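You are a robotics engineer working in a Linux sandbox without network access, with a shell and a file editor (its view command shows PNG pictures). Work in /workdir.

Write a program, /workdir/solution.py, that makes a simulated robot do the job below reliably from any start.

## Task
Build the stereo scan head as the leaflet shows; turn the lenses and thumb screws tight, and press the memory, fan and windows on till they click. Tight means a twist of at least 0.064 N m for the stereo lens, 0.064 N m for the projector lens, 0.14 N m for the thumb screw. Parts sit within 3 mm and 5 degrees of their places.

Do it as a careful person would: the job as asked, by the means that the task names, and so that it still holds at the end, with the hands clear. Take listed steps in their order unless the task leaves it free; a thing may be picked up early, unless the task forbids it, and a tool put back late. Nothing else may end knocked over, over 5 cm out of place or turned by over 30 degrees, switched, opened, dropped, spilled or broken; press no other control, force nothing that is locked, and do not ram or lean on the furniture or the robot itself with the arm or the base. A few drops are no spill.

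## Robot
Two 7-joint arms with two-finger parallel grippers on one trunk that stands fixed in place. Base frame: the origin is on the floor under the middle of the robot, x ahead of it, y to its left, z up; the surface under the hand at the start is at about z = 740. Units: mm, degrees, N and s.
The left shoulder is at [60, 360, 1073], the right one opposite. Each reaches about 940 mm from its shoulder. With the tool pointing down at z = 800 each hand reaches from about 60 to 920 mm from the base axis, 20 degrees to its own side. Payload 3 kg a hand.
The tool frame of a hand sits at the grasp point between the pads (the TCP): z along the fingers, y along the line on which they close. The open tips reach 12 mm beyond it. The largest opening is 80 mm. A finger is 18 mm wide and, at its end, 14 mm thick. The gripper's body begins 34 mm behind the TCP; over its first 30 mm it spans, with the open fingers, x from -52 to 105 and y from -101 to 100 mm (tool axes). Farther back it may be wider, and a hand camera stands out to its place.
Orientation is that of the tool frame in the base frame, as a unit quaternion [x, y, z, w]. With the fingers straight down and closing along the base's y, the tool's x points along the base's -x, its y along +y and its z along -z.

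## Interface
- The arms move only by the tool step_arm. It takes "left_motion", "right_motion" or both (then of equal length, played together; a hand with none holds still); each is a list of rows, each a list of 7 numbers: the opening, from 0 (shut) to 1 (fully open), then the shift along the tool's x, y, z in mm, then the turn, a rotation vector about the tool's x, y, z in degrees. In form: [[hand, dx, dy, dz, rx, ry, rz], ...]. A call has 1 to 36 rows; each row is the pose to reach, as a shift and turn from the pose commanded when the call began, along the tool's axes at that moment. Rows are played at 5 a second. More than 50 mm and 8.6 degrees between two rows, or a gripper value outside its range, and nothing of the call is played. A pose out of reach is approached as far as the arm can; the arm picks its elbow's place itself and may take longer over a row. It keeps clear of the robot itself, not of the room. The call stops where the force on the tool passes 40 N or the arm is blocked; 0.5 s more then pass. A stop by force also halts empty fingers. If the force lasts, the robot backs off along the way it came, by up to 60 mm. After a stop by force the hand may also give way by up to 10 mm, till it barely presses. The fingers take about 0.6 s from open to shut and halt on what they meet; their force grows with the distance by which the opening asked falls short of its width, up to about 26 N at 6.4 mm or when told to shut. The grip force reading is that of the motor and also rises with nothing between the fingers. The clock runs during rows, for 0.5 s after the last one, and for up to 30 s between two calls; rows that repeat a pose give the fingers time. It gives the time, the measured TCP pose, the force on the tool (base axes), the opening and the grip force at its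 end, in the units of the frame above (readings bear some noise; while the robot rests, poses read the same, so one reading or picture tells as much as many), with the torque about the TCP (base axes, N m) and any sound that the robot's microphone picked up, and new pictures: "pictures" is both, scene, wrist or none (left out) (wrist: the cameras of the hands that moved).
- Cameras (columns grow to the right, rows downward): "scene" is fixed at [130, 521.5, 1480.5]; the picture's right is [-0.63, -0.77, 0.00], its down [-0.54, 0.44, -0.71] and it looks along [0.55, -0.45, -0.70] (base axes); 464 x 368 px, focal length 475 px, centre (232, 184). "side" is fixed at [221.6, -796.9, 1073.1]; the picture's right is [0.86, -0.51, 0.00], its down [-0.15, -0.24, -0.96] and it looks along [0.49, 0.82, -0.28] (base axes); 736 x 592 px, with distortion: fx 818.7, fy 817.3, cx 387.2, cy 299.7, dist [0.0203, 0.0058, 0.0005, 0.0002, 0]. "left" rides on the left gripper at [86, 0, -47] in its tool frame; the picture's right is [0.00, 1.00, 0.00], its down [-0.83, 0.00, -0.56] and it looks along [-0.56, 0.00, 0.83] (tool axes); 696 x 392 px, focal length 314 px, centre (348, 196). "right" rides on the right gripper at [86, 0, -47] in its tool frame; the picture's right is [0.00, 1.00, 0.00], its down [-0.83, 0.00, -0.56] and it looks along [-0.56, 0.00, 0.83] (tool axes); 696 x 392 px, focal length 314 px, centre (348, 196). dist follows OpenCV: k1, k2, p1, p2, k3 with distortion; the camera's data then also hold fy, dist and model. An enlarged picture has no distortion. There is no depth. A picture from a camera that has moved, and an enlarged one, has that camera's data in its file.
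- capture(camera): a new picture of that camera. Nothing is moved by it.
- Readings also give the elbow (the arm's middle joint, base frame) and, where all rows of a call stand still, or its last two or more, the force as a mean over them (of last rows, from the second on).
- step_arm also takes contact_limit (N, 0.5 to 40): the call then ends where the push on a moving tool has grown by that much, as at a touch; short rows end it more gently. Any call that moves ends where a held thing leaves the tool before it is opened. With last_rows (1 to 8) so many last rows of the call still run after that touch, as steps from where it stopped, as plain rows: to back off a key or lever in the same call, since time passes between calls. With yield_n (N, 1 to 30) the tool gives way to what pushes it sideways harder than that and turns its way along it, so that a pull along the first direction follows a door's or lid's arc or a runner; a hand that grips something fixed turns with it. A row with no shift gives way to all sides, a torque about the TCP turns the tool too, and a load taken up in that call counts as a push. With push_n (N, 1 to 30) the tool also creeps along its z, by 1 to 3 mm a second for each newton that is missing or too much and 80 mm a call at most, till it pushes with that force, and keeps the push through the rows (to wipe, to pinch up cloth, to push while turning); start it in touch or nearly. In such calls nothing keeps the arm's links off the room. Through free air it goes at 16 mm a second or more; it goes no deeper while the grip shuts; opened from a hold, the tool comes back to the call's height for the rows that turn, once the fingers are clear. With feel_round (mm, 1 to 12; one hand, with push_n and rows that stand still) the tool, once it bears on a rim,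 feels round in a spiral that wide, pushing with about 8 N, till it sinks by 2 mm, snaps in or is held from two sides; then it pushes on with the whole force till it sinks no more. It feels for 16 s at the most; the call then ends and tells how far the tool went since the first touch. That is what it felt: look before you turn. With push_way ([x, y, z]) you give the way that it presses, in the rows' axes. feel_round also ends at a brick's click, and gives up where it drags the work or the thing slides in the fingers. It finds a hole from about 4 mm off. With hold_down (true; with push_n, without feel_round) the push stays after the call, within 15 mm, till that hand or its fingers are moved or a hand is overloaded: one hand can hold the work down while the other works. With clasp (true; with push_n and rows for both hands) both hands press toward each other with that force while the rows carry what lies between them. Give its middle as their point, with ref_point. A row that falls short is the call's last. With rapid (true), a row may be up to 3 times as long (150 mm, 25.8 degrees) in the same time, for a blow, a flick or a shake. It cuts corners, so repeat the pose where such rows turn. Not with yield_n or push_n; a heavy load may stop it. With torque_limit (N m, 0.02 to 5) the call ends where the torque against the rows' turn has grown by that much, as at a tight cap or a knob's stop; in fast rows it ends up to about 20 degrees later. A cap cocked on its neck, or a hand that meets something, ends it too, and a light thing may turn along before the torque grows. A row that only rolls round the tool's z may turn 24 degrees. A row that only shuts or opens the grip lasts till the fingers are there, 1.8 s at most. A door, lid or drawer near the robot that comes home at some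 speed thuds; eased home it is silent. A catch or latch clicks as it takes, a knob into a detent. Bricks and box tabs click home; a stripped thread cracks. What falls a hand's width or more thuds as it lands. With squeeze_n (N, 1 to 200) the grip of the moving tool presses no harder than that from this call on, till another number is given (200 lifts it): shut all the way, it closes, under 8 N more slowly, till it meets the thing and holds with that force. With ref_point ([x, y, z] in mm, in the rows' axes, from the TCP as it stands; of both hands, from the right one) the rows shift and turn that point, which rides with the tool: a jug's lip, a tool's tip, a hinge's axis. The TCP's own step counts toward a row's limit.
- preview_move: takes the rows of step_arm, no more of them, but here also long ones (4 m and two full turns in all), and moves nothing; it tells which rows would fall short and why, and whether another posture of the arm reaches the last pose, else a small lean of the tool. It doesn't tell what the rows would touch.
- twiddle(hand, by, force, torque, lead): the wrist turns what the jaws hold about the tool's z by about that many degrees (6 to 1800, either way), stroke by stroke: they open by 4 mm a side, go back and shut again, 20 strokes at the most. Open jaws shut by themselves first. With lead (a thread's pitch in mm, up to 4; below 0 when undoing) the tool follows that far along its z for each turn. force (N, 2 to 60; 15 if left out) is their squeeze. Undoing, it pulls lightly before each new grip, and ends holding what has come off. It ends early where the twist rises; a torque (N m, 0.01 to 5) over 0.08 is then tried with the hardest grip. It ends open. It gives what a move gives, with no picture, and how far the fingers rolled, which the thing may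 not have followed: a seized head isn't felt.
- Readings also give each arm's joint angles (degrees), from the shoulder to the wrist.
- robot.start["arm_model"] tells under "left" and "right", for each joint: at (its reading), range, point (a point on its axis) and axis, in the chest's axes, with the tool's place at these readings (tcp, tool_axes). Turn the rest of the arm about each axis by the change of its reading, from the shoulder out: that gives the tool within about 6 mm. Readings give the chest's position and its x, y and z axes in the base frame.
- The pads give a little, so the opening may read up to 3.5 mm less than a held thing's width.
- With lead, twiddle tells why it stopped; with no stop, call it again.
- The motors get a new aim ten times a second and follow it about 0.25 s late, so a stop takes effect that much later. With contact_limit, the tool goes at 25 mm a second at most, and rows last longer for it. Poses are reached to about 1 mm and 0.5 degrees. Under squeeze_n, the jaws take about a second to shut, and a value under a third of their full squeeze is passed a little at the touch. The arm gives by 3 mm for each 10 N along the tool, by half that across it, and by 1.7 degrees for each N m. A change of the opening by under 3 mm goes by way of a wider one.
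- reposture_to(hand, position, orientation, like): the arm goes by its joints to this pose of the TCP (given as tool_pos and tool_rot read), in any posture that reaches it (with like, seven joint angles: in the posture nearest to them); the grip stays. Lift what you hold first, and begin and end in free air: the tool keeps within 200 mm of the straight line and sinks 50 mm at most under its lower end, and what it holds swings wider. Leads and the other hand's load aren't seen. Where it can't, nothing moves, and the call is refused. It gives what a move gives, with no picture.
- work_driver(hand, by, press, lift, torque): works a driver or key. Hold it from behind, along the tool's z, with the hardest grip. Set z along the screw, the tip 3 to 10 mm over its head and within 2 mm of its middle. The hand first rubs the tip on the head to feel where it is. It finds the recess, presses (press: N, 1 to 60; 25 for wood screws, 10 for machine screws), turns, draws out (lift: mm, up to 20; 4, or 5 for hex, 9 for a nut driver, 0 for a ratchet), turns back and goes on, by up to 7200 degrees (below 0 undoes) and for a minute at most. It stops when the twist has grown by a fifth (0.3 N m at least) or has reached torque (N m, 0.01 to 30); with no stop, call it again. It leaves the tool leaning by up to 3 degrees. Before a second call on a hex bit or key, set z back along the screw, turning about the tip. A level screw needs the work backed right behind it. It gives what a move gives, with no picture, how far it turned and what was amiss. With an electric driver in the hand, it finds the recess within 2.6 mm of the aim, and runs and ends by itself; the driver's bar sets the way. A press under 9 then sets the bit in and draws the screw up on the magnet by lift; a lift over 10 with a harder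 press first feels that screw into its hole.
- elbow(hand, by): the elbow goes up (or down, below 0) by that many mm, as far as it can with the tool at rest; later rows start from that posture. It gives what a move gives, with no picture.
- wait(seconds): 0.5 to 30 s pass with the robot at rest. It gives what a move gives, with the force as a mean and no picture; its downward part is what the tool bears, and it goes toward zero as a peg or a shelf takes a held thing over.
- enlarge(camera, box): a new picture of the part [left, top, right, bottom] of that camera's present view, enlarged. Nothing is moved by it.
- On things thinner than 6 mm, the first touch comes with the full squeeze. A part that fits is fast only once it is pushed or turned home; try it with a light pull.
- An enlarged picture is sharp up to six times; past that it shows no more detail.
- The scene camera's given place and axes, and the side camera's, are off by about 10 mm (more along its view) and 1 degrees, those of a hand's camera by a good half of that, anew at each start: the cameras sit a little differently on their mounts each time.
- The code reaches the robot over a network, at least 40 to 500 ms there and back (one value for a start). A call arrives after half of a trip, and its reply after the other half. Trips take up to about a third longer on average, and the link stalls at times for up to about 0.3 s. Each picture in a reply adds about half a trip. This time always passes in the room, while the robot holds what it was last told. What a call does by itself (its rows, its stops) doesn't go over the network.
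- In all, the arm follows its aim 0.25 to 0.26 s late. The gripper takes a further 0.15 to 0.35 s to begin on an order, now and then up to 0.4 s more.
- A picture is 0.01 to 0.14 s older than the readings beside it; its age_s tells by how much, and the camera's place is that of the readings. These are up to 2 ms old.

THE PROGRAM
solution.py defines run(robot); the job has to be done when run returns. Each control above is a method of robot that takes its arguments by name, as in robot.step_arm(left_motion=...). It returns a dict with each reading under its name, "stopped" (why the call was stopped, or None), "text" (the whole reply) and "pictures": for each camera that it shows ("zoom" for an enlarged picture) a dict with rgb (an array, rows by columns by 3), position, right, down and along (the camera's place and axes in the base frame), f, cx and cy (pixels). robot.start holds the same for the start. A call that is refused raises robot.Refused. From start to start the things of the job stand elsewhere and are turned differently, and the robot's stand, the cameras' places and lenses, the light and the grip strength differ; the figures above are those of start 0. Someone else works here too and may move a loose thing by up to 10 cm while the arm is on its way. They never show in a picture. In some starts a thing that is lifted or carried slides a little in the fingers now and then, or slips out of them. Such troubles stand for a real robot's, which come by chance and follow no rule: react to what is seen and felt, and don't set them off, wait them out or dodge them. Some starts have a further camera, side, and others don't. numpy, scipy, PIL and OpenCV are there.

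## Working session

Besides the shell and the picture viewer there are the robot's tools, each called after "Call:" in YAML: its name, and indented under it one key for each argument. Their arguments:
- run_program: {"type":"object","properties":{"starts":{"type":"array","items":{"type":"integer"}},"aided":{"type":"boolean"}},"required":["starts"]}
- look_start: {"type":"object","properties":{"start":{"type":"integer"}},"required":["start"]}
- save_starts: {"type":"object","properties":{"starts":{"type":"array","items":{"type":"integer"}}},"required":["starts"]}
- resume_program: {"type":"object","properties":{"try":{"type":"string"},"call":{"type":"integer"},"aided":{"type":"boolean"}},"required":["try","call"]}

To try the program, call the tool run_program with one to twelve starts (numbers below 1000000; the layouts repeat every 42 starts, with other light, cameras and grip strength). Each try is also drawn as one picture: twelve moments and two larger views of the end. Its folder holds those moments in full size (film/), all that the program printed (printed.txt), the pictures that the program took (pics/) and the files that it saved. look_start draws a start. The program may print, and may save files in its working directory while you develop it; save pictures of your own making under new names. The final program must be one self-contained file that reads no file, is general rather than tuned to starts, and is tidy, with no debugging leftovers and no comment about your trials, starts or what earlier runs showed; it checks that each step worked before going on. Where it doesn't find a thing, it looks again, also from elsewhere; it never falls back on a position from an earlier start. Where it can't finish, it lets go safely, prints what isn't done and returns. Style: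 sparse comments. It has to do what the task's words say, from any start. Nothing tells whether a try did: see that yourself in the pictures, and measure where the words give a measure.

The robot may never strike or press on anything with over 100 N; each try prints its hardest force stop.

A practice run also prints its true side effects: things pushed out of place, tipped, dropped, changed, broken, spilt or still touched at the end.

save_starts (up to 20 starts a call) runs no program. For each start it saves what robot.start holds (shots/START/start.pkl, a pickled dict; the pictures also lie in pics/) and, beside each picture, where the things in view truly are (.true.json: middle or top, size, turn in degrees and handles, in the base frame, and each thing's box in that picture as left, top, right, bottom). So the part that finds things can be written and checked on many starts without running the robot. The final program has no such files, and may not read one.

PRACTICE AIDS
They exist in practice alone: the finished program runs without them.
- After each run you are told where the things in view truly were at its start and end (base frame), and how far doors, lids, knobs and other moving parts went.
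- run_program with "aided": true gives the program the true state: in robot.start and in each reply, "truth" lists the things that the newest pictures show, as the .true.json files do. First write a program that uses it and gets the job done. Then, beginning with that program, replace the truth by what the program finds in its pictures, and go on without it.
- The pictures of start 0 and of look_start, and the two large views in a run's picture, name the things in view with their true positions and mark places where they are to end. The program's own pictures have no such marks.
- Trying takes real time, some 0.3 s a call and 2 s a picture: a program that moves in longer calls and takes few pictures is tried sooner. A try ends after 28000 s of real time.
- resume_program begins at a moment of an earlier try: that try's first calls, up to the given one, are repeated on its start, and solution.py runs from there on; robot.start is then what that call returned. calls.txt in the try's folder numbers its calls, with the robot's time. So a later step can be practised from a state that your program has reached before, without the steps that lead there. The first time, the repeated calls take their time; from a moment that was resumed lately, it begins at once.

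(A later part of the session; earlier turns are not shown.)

```bash
cd /workdir; cat src/f_job.py
```

```text
# ---------------------------------------------------------------- the job

Step = collections.namedtuple('Step', 'name kind base u entry rest seat click twist')

# A part goes on its base at u along it. Its foot enters at the level `entry`, comes to `rest` under a light
# push and ends at `seat`, clicked home or turned tight.
STEPS = [Step(*s) for s in (
    ('board', BOARD, 'chassis', -62, 31, 25, 25, False, 0),
    ('heat sink', SINK, 'board', -13, 11, 3.1, 3.1, False, 0),
    ('memory', MEMORY, 'board', 22, 9.3, 6.8, 1.6, True, 0),
    ('fan', FAN, 'heat sink', 0, 20, 17, 16, True, 0),
    ('projector', PROJECTOR, 'chassis', 18, 23, 16, 16, False, 0),
    ('left camera', CAMERA, 'chassis', -125, 23, 16, 16, False, 0),
    ('right camera', CAMERA, 'chassis', 125, 23, 16, 16, False, 0),
    ('slide', SLIDE, 'projector', 0, 30, 23.5, 23.5, False, 0),
    ('projector lens', BEAM_LENS, 'projector', 0, 39, 26.4, 24, False, 0.064),
    ('left lens', LENS, 'left camera', 0, 33, 30.2, 28, False, 0.064),
    ('right lens', LENS, 'right camera', 0, 33, 30.2, 28, False, 0.064),
    ('cartridge', CARTRIDGE, 'chassis', 89, 26, 16, 16, False, 0),
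    ('texture camera', TEXTURE, 'chassis', 58, 23, 16, 16, False, 0),
    ('cover', COVER, 'chassis', 0, 28, 16, 16, False, 0),
    ('left screw', SCREW, 'cover', -170, 73, 67, 61, False, 0.14),
    ('right screw', SCREW, 'cover', 170, 73, 67, 61, False, 0.14),
    ('left red window', RED, 'cover', -125, 73, 69.3, 68, True, 0),
    ('white window', WHITE, 'cover', 18, 73, 69.3, 68, True, 0),
    ('green window', GREEN, 'cover', 58, 73, 69.3, 68, True, 0),
    ('right red window', RED, 'cover', 125, 73, 69.3, 68, True, 0))]

# Kind, how many, and the side on which they are laid out (0: either).
KIT = ((COVER, 1, 0), (FULL_RACK, 1, 1), (BOARD, 1, 1), (SINK, 1, 1), (FAN, 1, 1), (RED, 2, 1), (GREEN, 1, 1), (WHITE, 1, 1),
       (PROJECTOR, 1, -1), (CAMERA, 2, -1), (TEXTURE, 1, -1), (CARTRIDGE, 1, -1), (SLIDE, 1, -1), (LENS, 2, -1), (BEAM_LENS, 1, -1))

# The left hand's place, yaw and pitch for the first pictures; the right hand mirrors them.
SURVEY = ((540, 270, 1000, 0, 0), (690, 350, 970, -90, 0), (690, 110, 915, -90, -10), (620, 70, 915, 0, 15),
          (690, 110, 915, 75, 0), (680, 150, 930, 75, -28), (740, 200, 940, 0, 0), (650, 110, 1000, 0, 25))

# Places over which to look for a thing that is missing.
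STATIONS = np.array([(x, k * y, TABLE + 15) for x, y in ((600, 140), (600, 400), (820, 130), (800, 400), (620, 620)) for k in (1, -1)])

PAD_PLANE = turn([90, 0, 0])
PITCH = 0.9  # of the threads


class Bench:
    """Where things are, and moving the hands among them."""

    def __init__(self, robot):
        self.arms = [Arm(robot, 'left'), Arm(robot, 'right')]
        self.things, self.named, self.astray = [], {}, False
        self.leaflet = self.cover_spot = self.target = None

    def obstacles(self, *left_out):
        return Obstacles([t for t in self.things if t not in left_out], self.leaflet)

    def blockers(self, near, subjects):
        return [(t.T, t.kind.solids) for t in self.things if t not in subjects and distance(t.T, near) < t.kind.radius + 150]

    def loose(self, kind):
        return [t for t in self.things if t.kind is kind and t not in self.named.values()]

    def vacant(self, T):
        return 460 < T[0, 3] < 960 and not any(t.covers(T[:3, 3]) for t in self.things)

    def park(self, arm):
        home = hand_pose((480, 430 * arm.sign, 1030), 0)
        if np.linalg.norm(arm.aim[:3, 3] - home[:3, 3]) > 20:
            arm.move(arm.lifted(arm.aim, 900), home, speed=48)
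        if arm.wound():
            arm.unwind()

    def make_way(self, arm):
        for other in self.arms:
            if other is not arm or arm.wound():
                self.park(other)

    def travel(self, arm, goal, opening=None):
        """Up, across and down, just high enough to clear everything, even if the load should sag."""
        points = hand_skin(round(max(arm.width, opening or 0)))
        if arm.held:
            points = np.r_[points, apply(inv(arm.at) @ raised(arm.held.T, -20), arm.held.kind.skin)]
        obstacles = self.obstacles(arm.held)
        for attempt in range(2):
            lowest = max(arm.aim[2, 3], goal[2, 3])
            for level in np.arange(lowest, max(lowest, 960) + 1, 10):
                start, end = (arm.lifted(T, level) for T in (arm.aim, goal))
                if obstacles.clearance(np.array([apply(T, points) for T in arm.between(start, end, 10)])).min() > 14:
                    break
            if arm.move((start, 25), (end, 30 if arm.held else 40), (goal, 20), opening=opening):
                return
            self.park(arm)
        raise Trouble('the way is blocked')

    def look(self, arm, target=None, radius=0.0, subjects=()):
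        view = arm.look(target, radius)
        view.blockers += self.blockers(arm.at, subjects)
        return view

    def look_at(self, arm, thing, margin=18):
        return self.look(arm, thing.middle, thing.kind.radius + margin, [thing])

    def vantage(self, arm, thing, wish):
        """The wished pose of the hand, or else one from which the neighbours hide less of the thing."""
        points, blockers, obstacles = apply(thing.T, thing.kind.skin), self.blockers(thing.T, [thing]), self.obstacles()
        above = [hand_pose(thing.middle + [0, 0, 110], yaw_of(wish @ DOWN) + yaw) @ pose(-x) for yaw in range(0, 360, 45) for x in (20, 50)]
        poses = [wish] + [H for H, cost in zip(above, stance_cost(arm, above, 80, obstacles)) if cost < 2]
        return max(poses, key=lambda H: min(0.75, unhidden(points, apply(H, CAMERA_AT), blockers).mean()))

    def viewpoints(self, point, span, pitches):
        """An arm and three poses from which its camera, `span` away, sees the point from different sides."""
        arm, obstacles = self.arms[int(point[1] < 0)], self.obstacles()
        for tried in (pitches, (5, 20, 35)):
            poses = [hand_pose(point, yaw, pitch) @ pose(*-(CAMERA_AT + span * CAMERA_WAY)) for yaw in range(0, 360, 30) for pitch in tried]
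            poses = [H for H, cost in zip(poses, stance_cost(arm, poses, 80, obstacles) + awkward(arm, poses)) if cost < 2.5]
            if len(poses) > 3:
                break
        ball, blockers = point + patch([-8, 8], [-8, 8], [0, 8]), self.blockers(pose(*point), ())
        worth = np.array([0.1 + unhidden(ball, apply(H, CAMERA_AT), blockers).mean() - abs(arm.wrist_turn(H)) / 2000 for H in poses])
        ways, chosen = np.array([H[:3, :3] @ CAMERA_WAY for H in poses]), []
        for _ in range(min(3, len(poses))):
            chosen.append(worth.argmax())
            worth = worth * np.minimum(np.linalg.norm(ways - ways[chosen[-1]], axis=1), 0.9)
        return arm, sorted((poses[i] for i in chosen), key=arm.wrist_turn, reverse=bool(arm.wrist_turn(arm.at) > 0))

    def look_round(self, point, radius=None, span=260):
        """Three views of the point: close ones, `radius` wide, or else wide ones from above."""
        arm, poses = self.viewpoints(point, *((170, (-20, 0, 20)) if radius else (span, (-20, -5))))
        self.make_way(arm)
        views = []
        for H in poses:
            self.travel(arm, H, opening=80)
            views.append(self.look(arm, point if radius else None, radius))
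        return views

    def survey(self):
        views = {}
        for arm in self.arms:
            self.park(arm)
        for arm in self.arms:
            s = arm.sign
            views[s] = []
            for x, y, z, yaw, pitch in SURVEY:
                arm.move(hand_pose((x, y * s, z), yaw * s, pitch))
                views[s].append(arm.look())
            self.park(arm)
            found = find(CHASSIS, views[s][:1], TABLE) or find(CHASSIS, views[s], TABLE)
            if not found:
                raise Trouble('the chassis is nowhere to be seen')
            chassis = calibrate(views[s][:-1], found[0][1])
        self.named['chassis'] = Thing(CHASSIS, chassis)
        self.things.append(self.named['chassis'])
        self.leaflet = find_leaflet([views[1][-1], views[-1][-1]])
        for kind, count, side in KIT:
            seen = [views[side][i] for i in (0, 1, 6)] if side else views[-1][:-1]
            for score, T in find(kind, seen, TABLE, lambda T: self.vacant(T) and T[1, 3] * side >= 0)[:count]:
                if score > 0.38:
                    self.enter(kind, T)
        for kind, count, side in KIT:
            for _ in range(count - len(self.loose(RACK if kind is FULL_RACK else kind))):
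                self.seek(kind, pose(650 if side else 840, 250 * side, TABLE, -90))

    def enter(self, kind, T):
        if kind is FULL_RACK:
            self.things += [Thing(RACK, T), Thing(MEMORY, T @ pose(z=18))] + [Thing(SCREW, T @ pose(u, 0, 6.2)) for u in (-36, -76)]
        else:
            self.things.append(Thing(kind, T))

    def examine(self, kind, point, last):
        """Looks closely at the point, and enters the thing if it is there. Tells whether it was."""
        for _ in range(2):
            views = self.look_round(point, kind.radius + kind.height / 2 + 14)
            if len(views) < 2:
                break
            middle = (places(kind, views, self.things, self.leaflet, point, 24, 2) or [(0, point)])[0][1]
            T = Sighting(kind, views, middle, self.obstacles()).recognise()
            if T is not None:
                thing = Thing(kind, settled(kind, T))
                if thing.stands and kind.period:
                    thing.T = thing.T @ pose(yaw=kind.period * round(yaw_of(inv(thing.T) @ last) / kind.period))
                if all(np.linalg.norm(t.middle - thing.middle) > 9 or t.kind is not kind for t in self.things):
                    self.things.append(thing)
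                    return True
            if np.linalg.norm(middle - point) < 12:
                break
            point = middle
        return False

    def spot_large(self, kind, views, last):
        """Enters the cover or the full rack if the wide views show it. Tells whether they do."""
        for score, T in find(kind, views, TABLE, self.vacant, 90)[:1]:
            note('   spot', kind.name, score, T[:3, 3])
            if score > 0.5:
                self.enter(kind, T)
                return True
        T = None if kind is FULL_RACK else Sighting(kind, views, last[:3, 3], self.obstacles()).follow(raised(last, -40), 90, 40)
        if T is not None:
            self.enter(kind, settled(kind, T))
        return T is not None

    def seek(self, kind, last):
        """Looks for a thing round its last pose, then all over the table."""
        near, tried = Thing(kind, last).middle, []
        for centre in [np.array([*near[:2], TABLE + 15])] + sorted(STATIONS, key=lambda s: np.linalg.norm(s - near)):
            views = self.look_round(centre, span=330 if kind is COVER else 260)
            if not views:
                continue
            if kind in (COVER, FULL_RACK):
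                if self.spot_large(kind, views, last):
                    return
                continue
            for score, point in places(kind, views, self.things, self.leaflet, centre, 240, 6):
                note('   place', kind.name, score, point)
                if all(np.linalg.norm(point - p) > 20 for p in tried):
                    tried.append(point)
                    if self.examine(kind, point, last):
                        return
        raise Trouble(f'the {kind.name} is nowhere to be seen')

    def follow_rack(self):
        """Finds the rack anew, and with it what stands in it. Tells whether it had moved."""
        rack, = self.loose(RACK)
        load = [t for t in self.things if t is rack or t.kind in RACKED and tilt_of(t.T) < 1 and rack.covers(t.middle)]
        self.things = [t for t in self.things if t not in load]
        views = self.look_round(rack.middle)
        self.things += load
        starts = (search(RACK.model, rack.T @ pose(yaw=yaw), views, 120, 4.0) for yaw in range(-40, 41, 5))
        T, score = max((settle(RACK, T, views, 5, 5) for T in starts), key=lambda found: found[1])
        note('   rack', score, T[:3, 3], yaw_of(T), rack.T[:3, 3], yaw_of(rack.T))
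        shift = T @ inv(rack.T)
        if score < 0.45 or distance(T, rack.T) < 4 and abs(yaw_of(shift)) < 4:
            return False
        for thing in load:
            thing.T = shift @ thing.T
        return True

    def relocate(self):
        """Finds the chassis anew, and with it all that is on it."""
        arm, chassis = self.arms[1], self.named['chassis']
        body = self.named.get('cover', chassis)
        self.make_way(arm)
        views = []
        for u in (-90, 90):
            self.travel(arm, hand_pose(apply(chassis.T, [u, -30, 185]), yaw_of(chassis.T) + 90), opening=80)
            views.append(self.look(arm, subjects=[body]))
        T, score = settle(body.kind, body.T, views, 6, 2)
        if score < 0.45:
            views = self.look_round(body.middle, span=330)
            for view in views:
                view.blockers = view.blockers[:1]
            score, T = max([(score, T)] + find(body.kind, views, body.T[2, 3]), key=lambda found: found[0])
        if score < 0.35:
            raise Trouble('the chassis is nowhere to be seen')
        note('relocate', score, (inv(body.T) @ T)[:2, 3], yaw_of(inv(body.T) @ T))
        shift = T @ inv(body.T)
        for thing in self.named.values():
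            thing.T = shift @ thing.T
        self.astray = False


class Job(Bench):
    def choose(self, thing, start, goal, pitches=PITCHES):
        obstacles = self.obstacles(thing)
        return cheapest(plan(arm, thing.kind, start, goal, obstacles, pitches) for arm in self.arms)

    def free_spot(self, thing):
        if thing.kind is COVER:
            return self.cover_spot
        others = np.concatenate([apply(t.T, t.kind.skin) for t in self.things if t is not thing])[:, :2]
        spots = patch(np.arange(520, 640, 10), np.arange(-150, 151, 15), [TABLE])
        room = np.linalg.norm(spots[:, None, :2] - others, axis=-1).min(1)
        return pose(*spots[(np.minimum(room, 125) - 0.05 * np.abs(spots[:, 1])).argmax()])

    def draw_near(self, cover, goal):
        """A plan that draws the cover over the table to within upright reach."""
        obstacles, middle = self.obstacles(cover), grasp_pose(COVER, 0, 55, 0)
        way = cheapest(plan_stretch(arm, cover.T, obstacles) for arm in self.arms)
        spots = [pose(-dx, dy) @ cover.T for dx in range(0, 121, 10) for dy in range(-160, 161, 20)]
        spots.sort(key=lambda T: 0.05 * distance(T, cover.T) - min(15, max(a.spare_reach(T @ middle) for a in self.arms)))
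        for T in spots if way.arm else ():
            swept = np.array([apply(raised(cover.T + t * (T - cover.T), 18), COVER.skin) for t in np.linspace(0.2, 1, 9)])
            if (way.arm.reaches(T @ way.grasp, 12) and (obstacles.clearance(swept) > np.linspace(5, 17, 9)).all()
                    and stance_cost(way.arm, [T @ way.grasp], 76, obstacles) < 5 and self.choose(cover, T, goal).cost < 6):
< truncated lines 282-332 >
...      note('   still there', LIKENESS[kind].score(T, views), distance(T, thing.T))
            score = LIKENESS[kind].score(T, views) - 0.15 if distance(T, thing.T) < 4 else 0
        if score < 0.45:
            thing.T = before
            raise Missing(f'the {kind.name} is not where it was')
        if distance(before, thing.T) > 3 or abs(wrap(yaw_of(thing.T) - yaw_of(before))) > 5:
            return False
        if H is not over:
            self.travel(arm, over)
        return True

    def shut_on(self, thing, way, goal):
        arm = way.arm
        arm.grip(0)
        if not max(0 if way.loose else way.width - 4, 0.25 * way.width, 1.2) < arm.width < way.width + 3:
            raise Lost(f'the {thing.kind.name} is not gripped')
        dx, _, dz = (inv(goal) @ arm.at)[:3, 3]
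        arm.take(thing, inv(way.grasp @ pose(dx, 0, dz)))

    def close_on(self, thing, way):
        arm, goal = way.arm, thing.T @ way.grasp
        thin = apply(thing.T, thing.kind.skin)[:, 2].max() - apply(goal, hand_skin(0))[:, 2].min() < 4
        stop = raised(goal, 2 * thin)
        if not arm.move((backed(stop, 22), 10), (stop, 5), contact_limit=8) and np.linalg.norm((arm.at - stop)[:3, 3]) > 2.5:
            raise Lost(f'the fingers met something at the {thing.kind.name}')
        if not arm.reply['stopped']:
            arm.home_in(stop, 0.5)
        if thin:
            arm.press(1.5, 9)
        self.shut_on(thing, way, goal)

    def note_hold(self, arm):
        """Keeps how the camera sees the held thing, so as to tell later whether it has slid."""
        thing = arm.held
        view = self.look_at(arm, thing, 30)
        T = fit(thing.kind.model, thing.T, [view], np.array([2, 2, 0.3, 0.02, 0.02, 0.05]), arm.at @ pose(z=5) @ PAD_PLANE)
        arm.seen = inv(arm.at) @ T if support(thing.kind.model, T, [view])[1] > 0.15 else None
        if thing.kind is SLIDE and thing.stands:
            note('   stripes', yaw_of(inv(T) @ along_stripes(SLIDE, T, view)))
            arm.take(thing, arm.hold @ inv(T) @ along_stripes(SLIDE, T, view))
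        note('   in hand', support(thing.kind.model, T, [view])[0])

    def pick(self, thing, way):
        self.close_on(thing, way)
        self.note_hold(way.arm)
        way.arm.move((raised(way.arm.aim, 25), 6))

    def drag(self, thing, way):
        arm, shift = way.arm, way.goal @ inv(thing.T)
        self.close_on(thing, way)
        start = raised(arm.aim, 1.5)
        arm.move((start, 2), (shift @ start, 8), contact_limit=12)
        self.release(arm)

    def check_hold(self, arm):
        """Looks whether the held thing has slid down in the fingers, and allows for it. Tells by how much."""
        if arm.seen is None:
            return 0.0
        thing = arm.held
        view, model, T = self.look_at(arm, thing, 30), thing.kind.model, arm.at @ arm.seen
        drop = max(np.arange(0, 24, 0.7), key=lambda d: support(model, raised(T, -d), [view])[0] - 0.08 * (d > 1.5))
        now = fit(model, raised(T, -drop), [view], np.array([0.05, 0.05, 3, 1e-4, 1e-4, 1e-4]), reaches=(1.0, 0.7))
        drop, score = T[2, 3] - now[2, 3], support(model, now, [view])[0]
        note('   SLID' if drop > 0.9 else '   sag', drop, score)
        if drop > 0.9:
            arm.slid(drop)
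        return drop if score > 0.45 else np.inf

    def release(self, arm):
        """Sets the held thing down on what is just below it."""
        thing = arm.held
        arm.press(3, 10)
        arm.press(1, 4)
        arm.let_go(5)
        thing.T = upright(thing.T, TABLE) if tilt_of(thing.T) < 25 else thing.T
        arm.move((backed(arm.aim, 35), 10))

    def put_down(self, arm, goal):
        thing = arm.held
        self.travel(arm, raised(goal, 30) @ inv(arm.hold))
        self.check_hold(arm)
        arm.move((raised(goal, 4) @ inv(arm.hold), 5), contact_limit=4)
        self.release(arm)
        if tilt_of(goal) > 1 or thing.kind in RACKED:
            self.find_anew(thing)

    def lay_aside(self, arm):
        thing = arm.held
        spot, way = self.free_spot(thing), Plan(0, arm, inv(arm.hold), width=arm.width)
        options = (set_down(thing.kind, way, T, spot, self.obstacles(thing)) for T in (np.eye(4), lying_flat(thing.kind, thing.T)))
        self.put_down(arm, thing.stood if thing.stood is not None else next((w.goal for w in options if w.arm), resting(thing.kind, thing.T, spot)))

    def find_anew(self, thing):
        self.things.remove(thing)
        if thing.kind is COVER or not self.examine(thing.kind, thing.middle, thing.T):
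            self.seek(thing.kind, thing.T)

    def hand_over(self, thing, way):
        """The other hand takes the held thing from its top."""
        giver, other, taker = way.arm, way.handover, way.handover.arm
        self.travel(giver, way.goal @ inv(giver.hold))
        views, aside = [self.look_at(giver, thing, 25)], pose(y=70 * taker.sign)
        try:
            far, near = (thing.T @ other.grasp @ pose(z=-back) for back in (80, 40))
            self.travel(taker, aside @ far, other.width + 2 * other.margin)
            for H in (far, near):
                taker.move((H, 15), contact_limit=6)
                views.append(self.look_at(taker, thing, 25))
                views[-1].blockers.append((giver.at, hand_solids(giver.width)))
            T = Sighting(thing.kind, views, thing.middle, self.obstacles(thing)).follow(thing.T, 14, 12)
            if T is None:
                raise Regrip(f'the {thing.kind.name} is not to be seen in the fingers')
            note('   seen in hand', (inv(thing.T) @ T)[:3, 3], rotvec_of(inv(thing.T) @ T))
            giver.take(thing, inv(giver.at) @ T)
            goal = T @ other.grasp
            if hands_apart(way._replace(grasp=inv(giver.hold)), other) < -0.5:
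                raise Regrip(f'the {thing.kind.name} has slid in the fingers')
            if not taker.move((goal @ pose(z=-25), 8), (goal, 4), contact_limit=4):
                raise Regrip('the hands have met')
            taker.home_in(goal, 0.5)
            self.shut_on(thing, other, goal)
        except Trouble as reason:
            taker.let_go()
            self.withdraw(taker)
            raise Regrip(reason)
        giver.let_go()
        self.withdraw(giver)
        self.note_hold(taker)

    def withdraw(self, arm):
        back = arm.aim @ pose(z=-70)
        arm.move((back, 10), (pose(y=70 * arm.sign) @ back, 25))
        self.park(arm)

    def sight(self, arm, step, spin):
        """From over the place, with the part in hand: the place at its base's foot, as the picture shows it."""
        thing, base = arm.held, self.named[step.base]
        offset = pose(step.u, 0, 0, spin)
        hover = raised(base.T @ offset, 110 if thing.kind is COVER else step.entry + 35)
        self.travel(arm, hover @ inv(arm.hold))
        if self.check_hold(arm) > 6 and thing.kind not in RACKED:
            raise Regrip(f'the {step.name} has slid in the fingers')
        if thing.kind is COVER:
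            return base.T @ offset
        view = self.look(arm, apply(base.T @ offset, [0, 0, step.entry]), thing.kind.radius + 30, [base])
        model = base.kind.model
        T = fit(model, search(model, base.T, [view], 3), [view], FLAT * [1, 1, 1, 1, 1, 1e-4 if base.kind.radius > 100 else 1])
        if support(model, T, [view])[0] < 0.35:
            self.astray = True
            raise Regrip(f'the {base.kind.name} is not where it was')
        return T @ offset

    def lower_in(self, arm, step, place, spiral):
        """Lets the held part down into its place, feeling for it if need be. Tells whether it went in."""
        def is_in():
            x, y, z = (inv(place) @ arm.held.T)[:3, 3]
            note('   level', np.array([x, y, z - step.rest]), rotvec_of(inv(place) @ arm.held.T))
            return z < step.rest + 1.1 and math.hypot(x, y) < 3.5
        above = raised(place, step.entry + 3) @ inv(arm.hold)
        if arm.move((above, 8), contact_limit=6):
            arm.home_in(above)
        arm.clicked = False
        arm.press(4, int(step.entry - step.rest) + 9, yield_n=1.5)
        if is_in() or self.check_hold(arm) > 0.9 and is_in():
            return True
        arm.press(7, 6, yield_n=1.5)
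        if is_in():
            return True
        arm.press(6, 4, feel_round=spiral)
        return is_in() or self.check_hold(arm) > 0.9 and is_in()

    def click(self, arm, step, place):
        for force in (8, 14, 20, 26):
            if not arm.clicked:
                arm.press(force, 6)
                note('   pressed', (inv(place) @ arm.held.T)[:3, 3] - [0, 0, step.seat])
        if not arm.clicked:
            raise Trouble(f'the {step.name} does not click')

    def tighten(self, thing, step, goal):
        """Turns the part, which stands in its thread, till it is tight. Tells whether it is."""
        depth, obstacles = step.rest - step.seat, self.obstacles(thing)
        tips = thing.kind.grip[1] - 0.75 * depth + goal[2, 3] - thing.T[2, 3]
        way = cheapest(plan_strokes(arm, thing.kind, thing.T, tips, obstacles) for arm in self.arms)
        if not way.arm:
            raise Trouble(f'the {step.name} is out of reach')
        note('   strokes', way.arm.side, way.cost, yaw_of(way.grasp @ DOWN))
        if not self.approach(thing, way):
            return False
        arm, start, seat = way.arm, thing.T @ way.grasp, goal[2, 3] - depth
        self.close_on(thing, way)
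        for _ in range(round(2 * depth / PITCH * 360 / STROKE)):
            arm.twiddle(by=STROKE, force=15, torque=1.6 * step.twist, lead=PITCH)
            thing.T = upright(thing.T, max(seat, thing.T[2, 3] - PITCH * arm.reply['fingers rolled'] / 360))
            if arm.reply['stopped']:
                break
            arm.move(start)
            arm.home_in(start, 0.9)
        why = arm.reply['stopped'] or ''
        felt = re.search(r'at about ([\d.]+) N', why)
        tight = 'torque asked for' in why or felt and float(felt[1]) > 1.2 * step.twist
        arm.move((raised(arm.aim, 20), 8), (raised(arm.aim, 45), 15), opening=way.width + 14)
        if not tight or thing.T[2, 3] > seat + 0.3 * depth + 0.4:
            self.astray = True
            raise Lost(f'the {step.name} has not run home')
        self.astray = not self.is_home(arm, thing, step, goal)
        return True

    def is_home(self, arm, thing, step, place):
        """Looks whether the part, let go, sits in its place."""
        view = self.look_at(arm, thing)
        thing.T = along_stripes(thing.kind, fit(thing.kind.model, thing.T, [view]), view)
        off = 0 if not thing.kind.period else abs(wrap(yaw_of(inv(place) @ thing.T), thing.kind.period))
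        note('   left', (inv(place) @ thing.T)[:2, 3], off, support(thing.kind.model, thing.T, [view])[0])
        return support(thing.kind.model, thing.T, [view])[0] > 0.45 and distance(place, thing.T) < 3 and off < (2.5 if thing.kind is SLIDE else 4.5)

    def insert(self, arm, step, spin):
        """Puts the held part in. Tells whether it is done."""
        thing = arm.held
        for spiral in (2, 3, 4):
            place = self.sight(arm, step, spin)
            if self.lower_in(arm, step, place, spiral):
                break
            arm.move((raised(arm.aim, 12), 4))
        else:
            raise Regrip(f'the {step.name} does not go in')
        if step.click:
            self.click(arm, step, place)
        arm.press(1, 5)
        arm.let_go()
        thing.T = upright(thing.T, place[2, 3] + (step.rest if step.twist else step.seat))
        arm.move((raised(arm.aim, 20), 8), (raised(arm.aim, 45), 15))
        return not step.twist and (self.is_home(arm, thing, step, place) or step.click)

    def carry(self, thing, way, step, goal):
        """Carries out the plan. Tells whether that has finished the step."""
        home = thing.kind is step.kind and np.linalg.norm(((way.handover or way).goal - goal)[:3, 3]) < 1
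        if thing.stands and thing.T[2, 3] < TABLE + 1 and thing.kind not in RACKED:
            thing.stood = thing.T
            self.cover_spot = thing.T if thing.kind is COVER else self.cover_spot
            if thing.kind is COVER and not home and abs(way.grasp[0, 3]) + 200 * abs(way.grasp[2, 1]) > 20:
                return self.drag(thing, way)
        self.pick(thing, way)
        try:
            if way.handover:
                self.hand_over(thing, way)
                way = way.handover
            return self.insert(way.arm, step, yaw_of(inv(goal) @ way.goal)) if home else self.put_down(way.arm, way.goal)
        except Regrip as reason:
            note('REGRIP', reason)
            self.lay_aside(way.arm)

    def advance(self, thing, step, goal):
        """Makes the next move for the step. Tells whether that has finished it."""
        self.target = thing
        if step.twist and thing.stands and distance(thing.T, goal) < 5:
            return self.tighten(thing, step, goal)
        self.target, way = self.route(thing, goal)
        note(step.name, '/', self.target.kind.name, 'handover' if way.handover else 'final' if distance(way.goal, goal) < 1 else 'relay', way.arm.side, way.cost, way.grasp[:3, 3], lean_and_yaw(self.target.T @ way.grasp), way.margin, way.width, way.loose)
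        return self.approach(self.target, way) and self.carry(self.target, way, step, goal)

    def recover(self, thing, reason):
        """Draws the hands back and finds the thing that has got away."""
        for arm in self.arms:
            if arm.at[2, 3] < 1000:
                arm.let_go(4)
                arm.move((backed(arm.aim, 40), 10))
        if not (isinstance(reason, Missing) and thing.kind in RACKED and self.follow_rack()):
            self.things.remove(thing)
            self.seek(thing.kind, thing.T)

    def fit_part(self, step):
        def rank(thing):
            far = thing.stands * distance(thing.T, goal)
            return self.choose(thing, thing.T, goal).cost if thing.kind is SCREW and far > 5 else far

        self.astray |= step.kind is COVER
        for attempt in range(16):
            if self.astray:
                self.relocate()
            goal = self.named[step.base].T @ pose(step.u, 0, step.rest)
            thing = min(self.loose(step.kind), key=rank)
            try:
                if self.advance(thing, step, goal):
                    self.named[step.name] = thing
                    return
            except Lost as reason:
                note('LOST', reason)
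                self.recover(self.target, reason)
        raise Trouble(f'the {step.name} does not get into its place')

    def finish(self):
        """Sets down whatever is held, and draws both hands clear."""
        for arm in self.arms:
            with contextlib.suppress(Trouble):
                if arm.held:
                    self.lay_aside(arm)
            with contextlib.suppress(Trouble):
                self.park(arm)
```

```bash
cd /workdir; sed -n 275,340p src/f_job.py
```

```text
        way = cheapest(plan_stretch(arm, cover.T, obstacles) for arm in self.arms)
        spots = [pose(-dx, dy) @ cover.T for dx in range(0, 121, 10) for dy in range(-160, 161, 20)]
        spots.sort(key=lambda T: 0.05 * distance(T, cover.T) - min(15, max(a.spare_reach(T @ middle) for a in self.arms)))
        for T in spots if way.arm else ():
            swept = np.array([apply(raised(cover.T + t * (T - cover.T), 18), COVER.skin) for t in np.linspace(0.2, 1, 9)])
            if (way.arm.reaches(T @ way.grasp, 12) and (obstacles.clearance(swept) > np.linspace(5, 17, 9)).all()
                    and stance_cost(way.arm, [T @ way.grasp], 76, obstacles) < 5 and self.choose(cover, T, goal).cost < 6):
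                return way._replace(goal=T)
        return NO_PLAN

    def route_upright(self, thing, goal):
        """A plan that takes the thing to its goal, or else to a place on the table from which that is easier."""
        direct = self.choose(thing, thing.T, goal)
        if thing.kind in RACKED or direct.arm and tilt_of(direct.grasp) > 179:
            return direct
        if thing.kind is COVER:
            return direct if direct.cost < 3 else cheapest([self.draw_near(thing, goal), direct._replace(cost=direct.cost + 20)])
        best, total = direct, direct.cost - 2.5
        for yaw in {yaw_of(goal), yaw_of(thing.T)} if thing.kind.period else (0,):
            spot = self.free_spot(thing) @ pose(yaw=yaw)
            onward = self.choose(thing, spot, goal).cost
            first = self.choose(thing, thing.T, spot) if onward < total else NO_PLAN
            if first.arm and onward + first.cost / 4 < total:
                best, total = first, onward + first.cost / 4
        return best

    def route(self, thing, goal):
        """The next move: this thing, or else a neighbour that is in the way, and its plan."""
        way = self.route_upright(thing, goal) if thing.stands else NO_PLAN
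        if not way.arm:
            way = rescue(thing.kind, thing.T, self.arms, goal, self.free_spot(thing), self.obstacles(thing))
        if way.arm:
            return thing, way
        near = [t for t in self.things if t.stands and t.kind.grip and t.kind not in (*RACKED, COVER) and t is not thing and t not in self.named.values()]
        for other in sorted(near, key=lambda t: distance(t.T, thing.T))[:3]:
            way = self.choose(other, other.T, self.free_spot(other) @ pose(yaw=yaw_of(other.T)))
            if way.arm and distance(other.T, thing.T) < 130:
                return other, way
        raise Trouble(f'there is no way to grip the {thing.kind.name}')

    def approach(self, thing, way):
        """Goes over the thing and looks. Tells whether it lies as the plan took it to."""
        arm, kind, before = way.arm, thing.kind, thing.T
        self.make_way(arm)
        over, opening = backed(thing.T @ way.grasp, 45), min(80, way.width + 2 * way.margin)
        stands = [self.vantage(arm, thing, over)]
        if kind is MEMORY and thing.stands:
            stands.insert(0, raised(over, 15) @ pose(y=50 * np.sign(over[:2, 1] @ (arm.shoulder - thing.middle)[:2])))
        views = []
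        for H in stands:
            self.travel(arm, H, opening)
            views.append(self.look_at(arm, thing))
        if thing.stands:
            T, score = settle(kind, thing.T, views, *((10, 3) if kind is COVER else (5, 8)))
            thing.T = along_stripes(kind, T, views[-1])
        else:
            T = fit(LIKENESS[kind].model, thing.T, views)
            note('   still there', LIKENESS[kind].score(T, views), distance(T, thing.T))
            score = LIKENESS[kind].score(T, views) - 0.15 if distance(T, thing.T) < 4 else 0
        if score < 0.45:
            thing.T = before
            raise Missing(f'the {kind.name} is not where it was')
        if distance(before, thing.T) > 3 or abs(wrap(yaw_of(thing.T) - yaw_of(before))) > 5:
            return False
        if H is not over:
            self.travel(arm, over)
```

```bash
cd /workdir; cat src/d_arm.py
```

```text
# ---------------------------------------------------------------- arms

DOWN = turn([0, 180, 0])
CAMERA_AT = np.array([86.0, 0.0, -48.0])
CAMERA_WAY = np.array([-0.563, 0.0, 0.827])


def hand_pose(position, yaw, pitch=0.0):
    """Fingers down. At yaw 0 the camera is on the robot's side; pitch swings the tips away from the camera."""
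    return pose(*position, yaw) @ turn([0, -pitch, 0]) @ DOWN


def lean_and_yaw(T):
    """Splits a hand's orientation into a lean (rotation vector) after a turn about the vertical."""
    up = -T[:3, 2]
    lean = unit(np.array([-up[1], up[0], 0])) * math.degrees(math.acos(np.clip(up[2], -1, 1)))
    return lean, yaw_of(turn(-lean) @ T @ DOWN)


def finger_solids(width):
    half = width / 2
    return [s for k in (-1, 1) for s in (box(20, 15, -10, 11, 0, k * (half + 7)), box(22, 22, -40, -10, 0, k * (half + 17)))]


class Trouble(Exception):
    pass


class Lost(Trouble):
    """A thing is not where it was thought to be."""


class Missing(Lost):
    """A thing has gone before it was touched."""


class Regrip(Trouble):
    """The held thing has to be set down and taken anew."""


class Arm:
    """Tracks the commanded pose (`aim`), about which the measured one (`at`) scatters, and the thing it holds."""

    def __init__(self, robot, side):
        self.robot, self.side = robot, side
        self.sign = 1 if side == 'left' else -1
        self.shoulder = np.array([60.0, 360.0 * self.sign, 1073.0])
        self.mount = np.zeros(7)
        self.held = self.hold = self.seen = self.held_width = None
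        self.clicked = False
        self.read(robot.start)
        self.opening = self.width
        self.resync()

    def read(self, reply):
        self.reply = reply
        self.at = np.eye(4)
        self.at[:3, :3] = Rotation.from_quat(reply[self.side + '_tool_rot']).as_matrix()
        self.at[:3, 3] = reply[self.side + '_tool_pos']
        self.width = reply[self.side + '_width']
        self.force = np.array(reply[self.side + '_wrist_force'], float)
        self.clicked |= 'snap' in reply.get('text', '')
        if self.held:
            self.held.T = self.at @ self.hold

    def resync(self):
        give = self.force @ self.at[:3, :3] * [0.15, 0.15, 0.3] * (np.linalg.norm(self.force) > 2)
        self.aim, self.doubt = self.at @ pose(*-give), np.array([4.0, 0.1])

    def forearm(self, T):
        """The way that the forearm points with the elbow up, along the tool's axes."""
        x, y, z = T[:3, 3] - 207 * T[:3, 2] - self.shoulder
        span = min(max(math.hypot(x, y, z) - 70, 100), 719)
        dip = math.acos((393 ** 2 + span ** 2 - 327 ** 2) / (786 * span)) - math.atan2(z, math.hypot(x, y)) - 0.21
        return unit(np.array([x, y, -math.hypot(x, y) * math.tan(min(dip, 1.4))])) @ T[:3, :3]

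    def wrist_turn(self, T):
        """How far the last joint is from the middle of its range at T, in degrees."""
        x, y, _ = self.forearm(T)
        return wrap(self.sign * math.degrees(math.atan2(-y, -x)) + 48)

    def wrist(self, T):
        return apply(T, [*-88 * unit(self.forearm(T)[:2]), -207])

    def spare_reach(self, T):
        offset = T[:3, 3] - 207 * T[:3, 2] - self.shoulder
        along = offset @ T[:3, 2]
        return 717 - math.hypot(math.sqrt(offset @ offset - along ** 2) - 88, along)

    def reaches(self, T, spare=6):
        return self.spare_reach(T) > spare and abs(self.wrist_turn(T)) < 160 and T[1, 3] * self.sign > -230

    def lifted(self, T, level):
        """The pose raised to the level, or as near to it as the arm reaches."""
        higher = (raised(T, by) for by in np.arange(level - T[2, 3], 0, -10))
        return next((H for H in higher if self.spare_reach(H) > min(4, self.spare_reach(T))), T)

    def between(self, A, B, speed):
        (lean_a, yaw_a), (lean_b, yaw_b) = lean_and_yaw(A), lean_and_yaw(B)
        spin = self.sign * (self.wrist_turn(B) - self.wrist_turn(A))
        spin += wrap(yaw_b - yaw_a - spin)
        angle = abs(spin) + np.linalg.norm(lean_b - lean_a)
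        n = max(1, math.ceil(np.linalg.norm(B[:3, 3] - A[:3, 3]) / speed), math.ceil(angle / 8))
        path = []
        for t in np.arange(1, n + 1) / n:
            T = turn(lean_a + t * (lean_b - lean_a)) @ pose(yaw=yaw_a + t * spin) @ DOWN
            T[:3, 3] = A[:3, 3] + t * (B[:3, 3] - A[:3, 3])
            path.append(T)
        return path

    def play(self, path, opening=None, **options):
        """One call through the poses of `path`. Tells whether it ran to its end."""
        self.opening = self.opening if opening is None else float(np.clip(opening, 0, 80))
        steps = [inv(self.aim) @ T for T in path]
        rows = [[min(1.0, self.opening / 80)] + [float(x) for x in (*D[:3, 3], *rotvec_of(D))] for D in steps]
        self.read(self.robot.step_arm(**{self.side + '_motion': rows}, **options))
        whole = not self.reply['stopped'] and 'out of reach' not in self.reply['text']
        if self.held and (self.width < 0.3 * self.held_width or 'left the tool' in str(self.reply['stopped'])):
            self.resync()
            name, self.held = self.held.kind.name, None
            raise Lost(f'the {name} has left the fingers')
        error = inv(path[-1]) @ self.at
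        if not whole or {'push_n', 'yield_n'} & set(options) or np.linalg.norm(error[:3, 3]) > 9:
            self.resync()
            return whole
        strides = np.linalg.norm(np.diff([self.aim[:3, 3]] + [T[:3, 3] for T in path], axis=0), axis=1)
        self.aim = path[-1].copy()
        if strides.sum() > 0.4 and np.linalg.norm(self.force) < 4.5:
            scatter = np.array([0.45 ** 2 + (0.04 * strides[-5:].max()) ** 2, 0.12 ** 2])
            self.doubt += [strides.sum() ** 2 * math.radians(1) ** 2 * self.doubt[1] + 0.005, 0.0005]
            gain = self.doubt / (self.doubt + scatter)
            self.aim = nudge(self.aim, np.r_[gain[0] * error[:3, 3], gain[1] * np.radians(rotvec_of(error))])
            self.doubt *= 1 - gain
        return True

    def move(self, *legs, speed=40.0, opening=None, **options):
        """Goes through poses; a leg may also be (pose, mm per row)."""
        path, last = [], self.aim
        for leg in legs:
            goal, stride = leg if isinstance(leg, tuple) else (leg, speed)
            if not np.allclose(goal, last, atol=1e-6):
                path += self.between(last, goal, stride)
            last = goal
        path += [last] * 2
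        while path:
            n = 1
            while n < min(36, len(path)) and np.linalg.norm(rotvec_of(inv(self.aim) @ path[n])) < 160:
                n += 1
            if not self.play(path[:n], opening, **options):
                return False
            path = path[n:]
        return True

    def wound(self):
        joints = self.reply[self.side + '_joint angles']
        return abs(joints[0]) > 75 or abs(joints[2]) > 55

    def unwind(self):
        """Back to the elbow-up posture; the hand has to be in free air."""
        offset = self.at[:3, 3] - self.shoulder
        like = [-self.sign * math.degrees(math.atan2(offset[1], offset[0])), 0, 0, 120, 0, 60, float(self.wrist_turn(self.at)) - 48]
        with contextlib.suppress(self.robot.Refused):
            self.read(self.robot.reposture_to(hand=self.side, position=[float(x) for x in self.at[:3, 3]], like=like,
                                              orientation=[float(x) for x in Rotation.from_matrix(self.at[:3, :3]).as_quat()]))
            self.resync()

    def home_in(self, goal, within=0.35):
        """Small corrections till the measured place is right, the height aside."""
        for attempt in range(12):
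            miss = goal[:3, 3] - self.at[:3, 3]
            if math.hypot(*miss[:2]) < within * (1 + attempt / 10) and abs(miss[2]) < 0.9:
                return
            self.play([raised(goal, 0.5)] + [goal] * 3)

    def grip(self, opening, **options):
        self.play([self.aim] * 3, opening, **options)

    def take(self, thing, hold):
        self.held, self.hold, self.held_width = thing, hold, self.width
        thing.T = self.at @ hold

    def slid(self, drop):
        down = inv(self.at) @ raised(self.at, -drop)
        self.seen = down @ self.seen
        self.take(self.held, down @ self.hold)

    def let_go(self, margin=3.5):
        self.held = None
        self.grip(self.width + 1 + 2 * margin)

    def twiddle(self, **options):
        self.held = None
        self.read(self.robot.twiddle(hand=self.side, **options))
        self.resync()
        self.opening = self.width

    def press(self, force, rows=8, **options):
        """Pushes straight down."""
        way = [float(x) for x in -self.aim[2, :3]]
        return self.play([self.aim] * rows, push_n=force, push_way=way, **options)

    def look(self, target=None, radius=0.0):
        """A picture; enlarged round `target` where that is in view."""
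        picture = None
        if target is not None:
            camera = nudge(self.at @ pose(*CAMERA_AT) @ turn([0, -34.25, 0]) @ pose(yaw=90), self.mount)
            x, y, depth = apply(inv(camera), target)
            half = max(radius * 314 / max(depth, 1), 33)
            if half < 170:
                u = np.clip(348 + 314 * x / depth, half * 1.775, 696 - half * 1.775)
                v = np.clip(196 + 314 * y / depth, half, 392 - half)
                frame = [u - half * 1.775, v - half, u + half * 1.775, v + half]
                picture = self.robot.enlarge(camera=self.side, box=[round(float(k)) for k in frame])['pictures']['zoom']
        picture = picture or self.robot.capture(camera=self.side)['pictures'][self.side]
        return View(dict(picture, position=apply(self.at, CAMERA_AT)), self.mount, [(self.at, finger_solids(self.width))])
```

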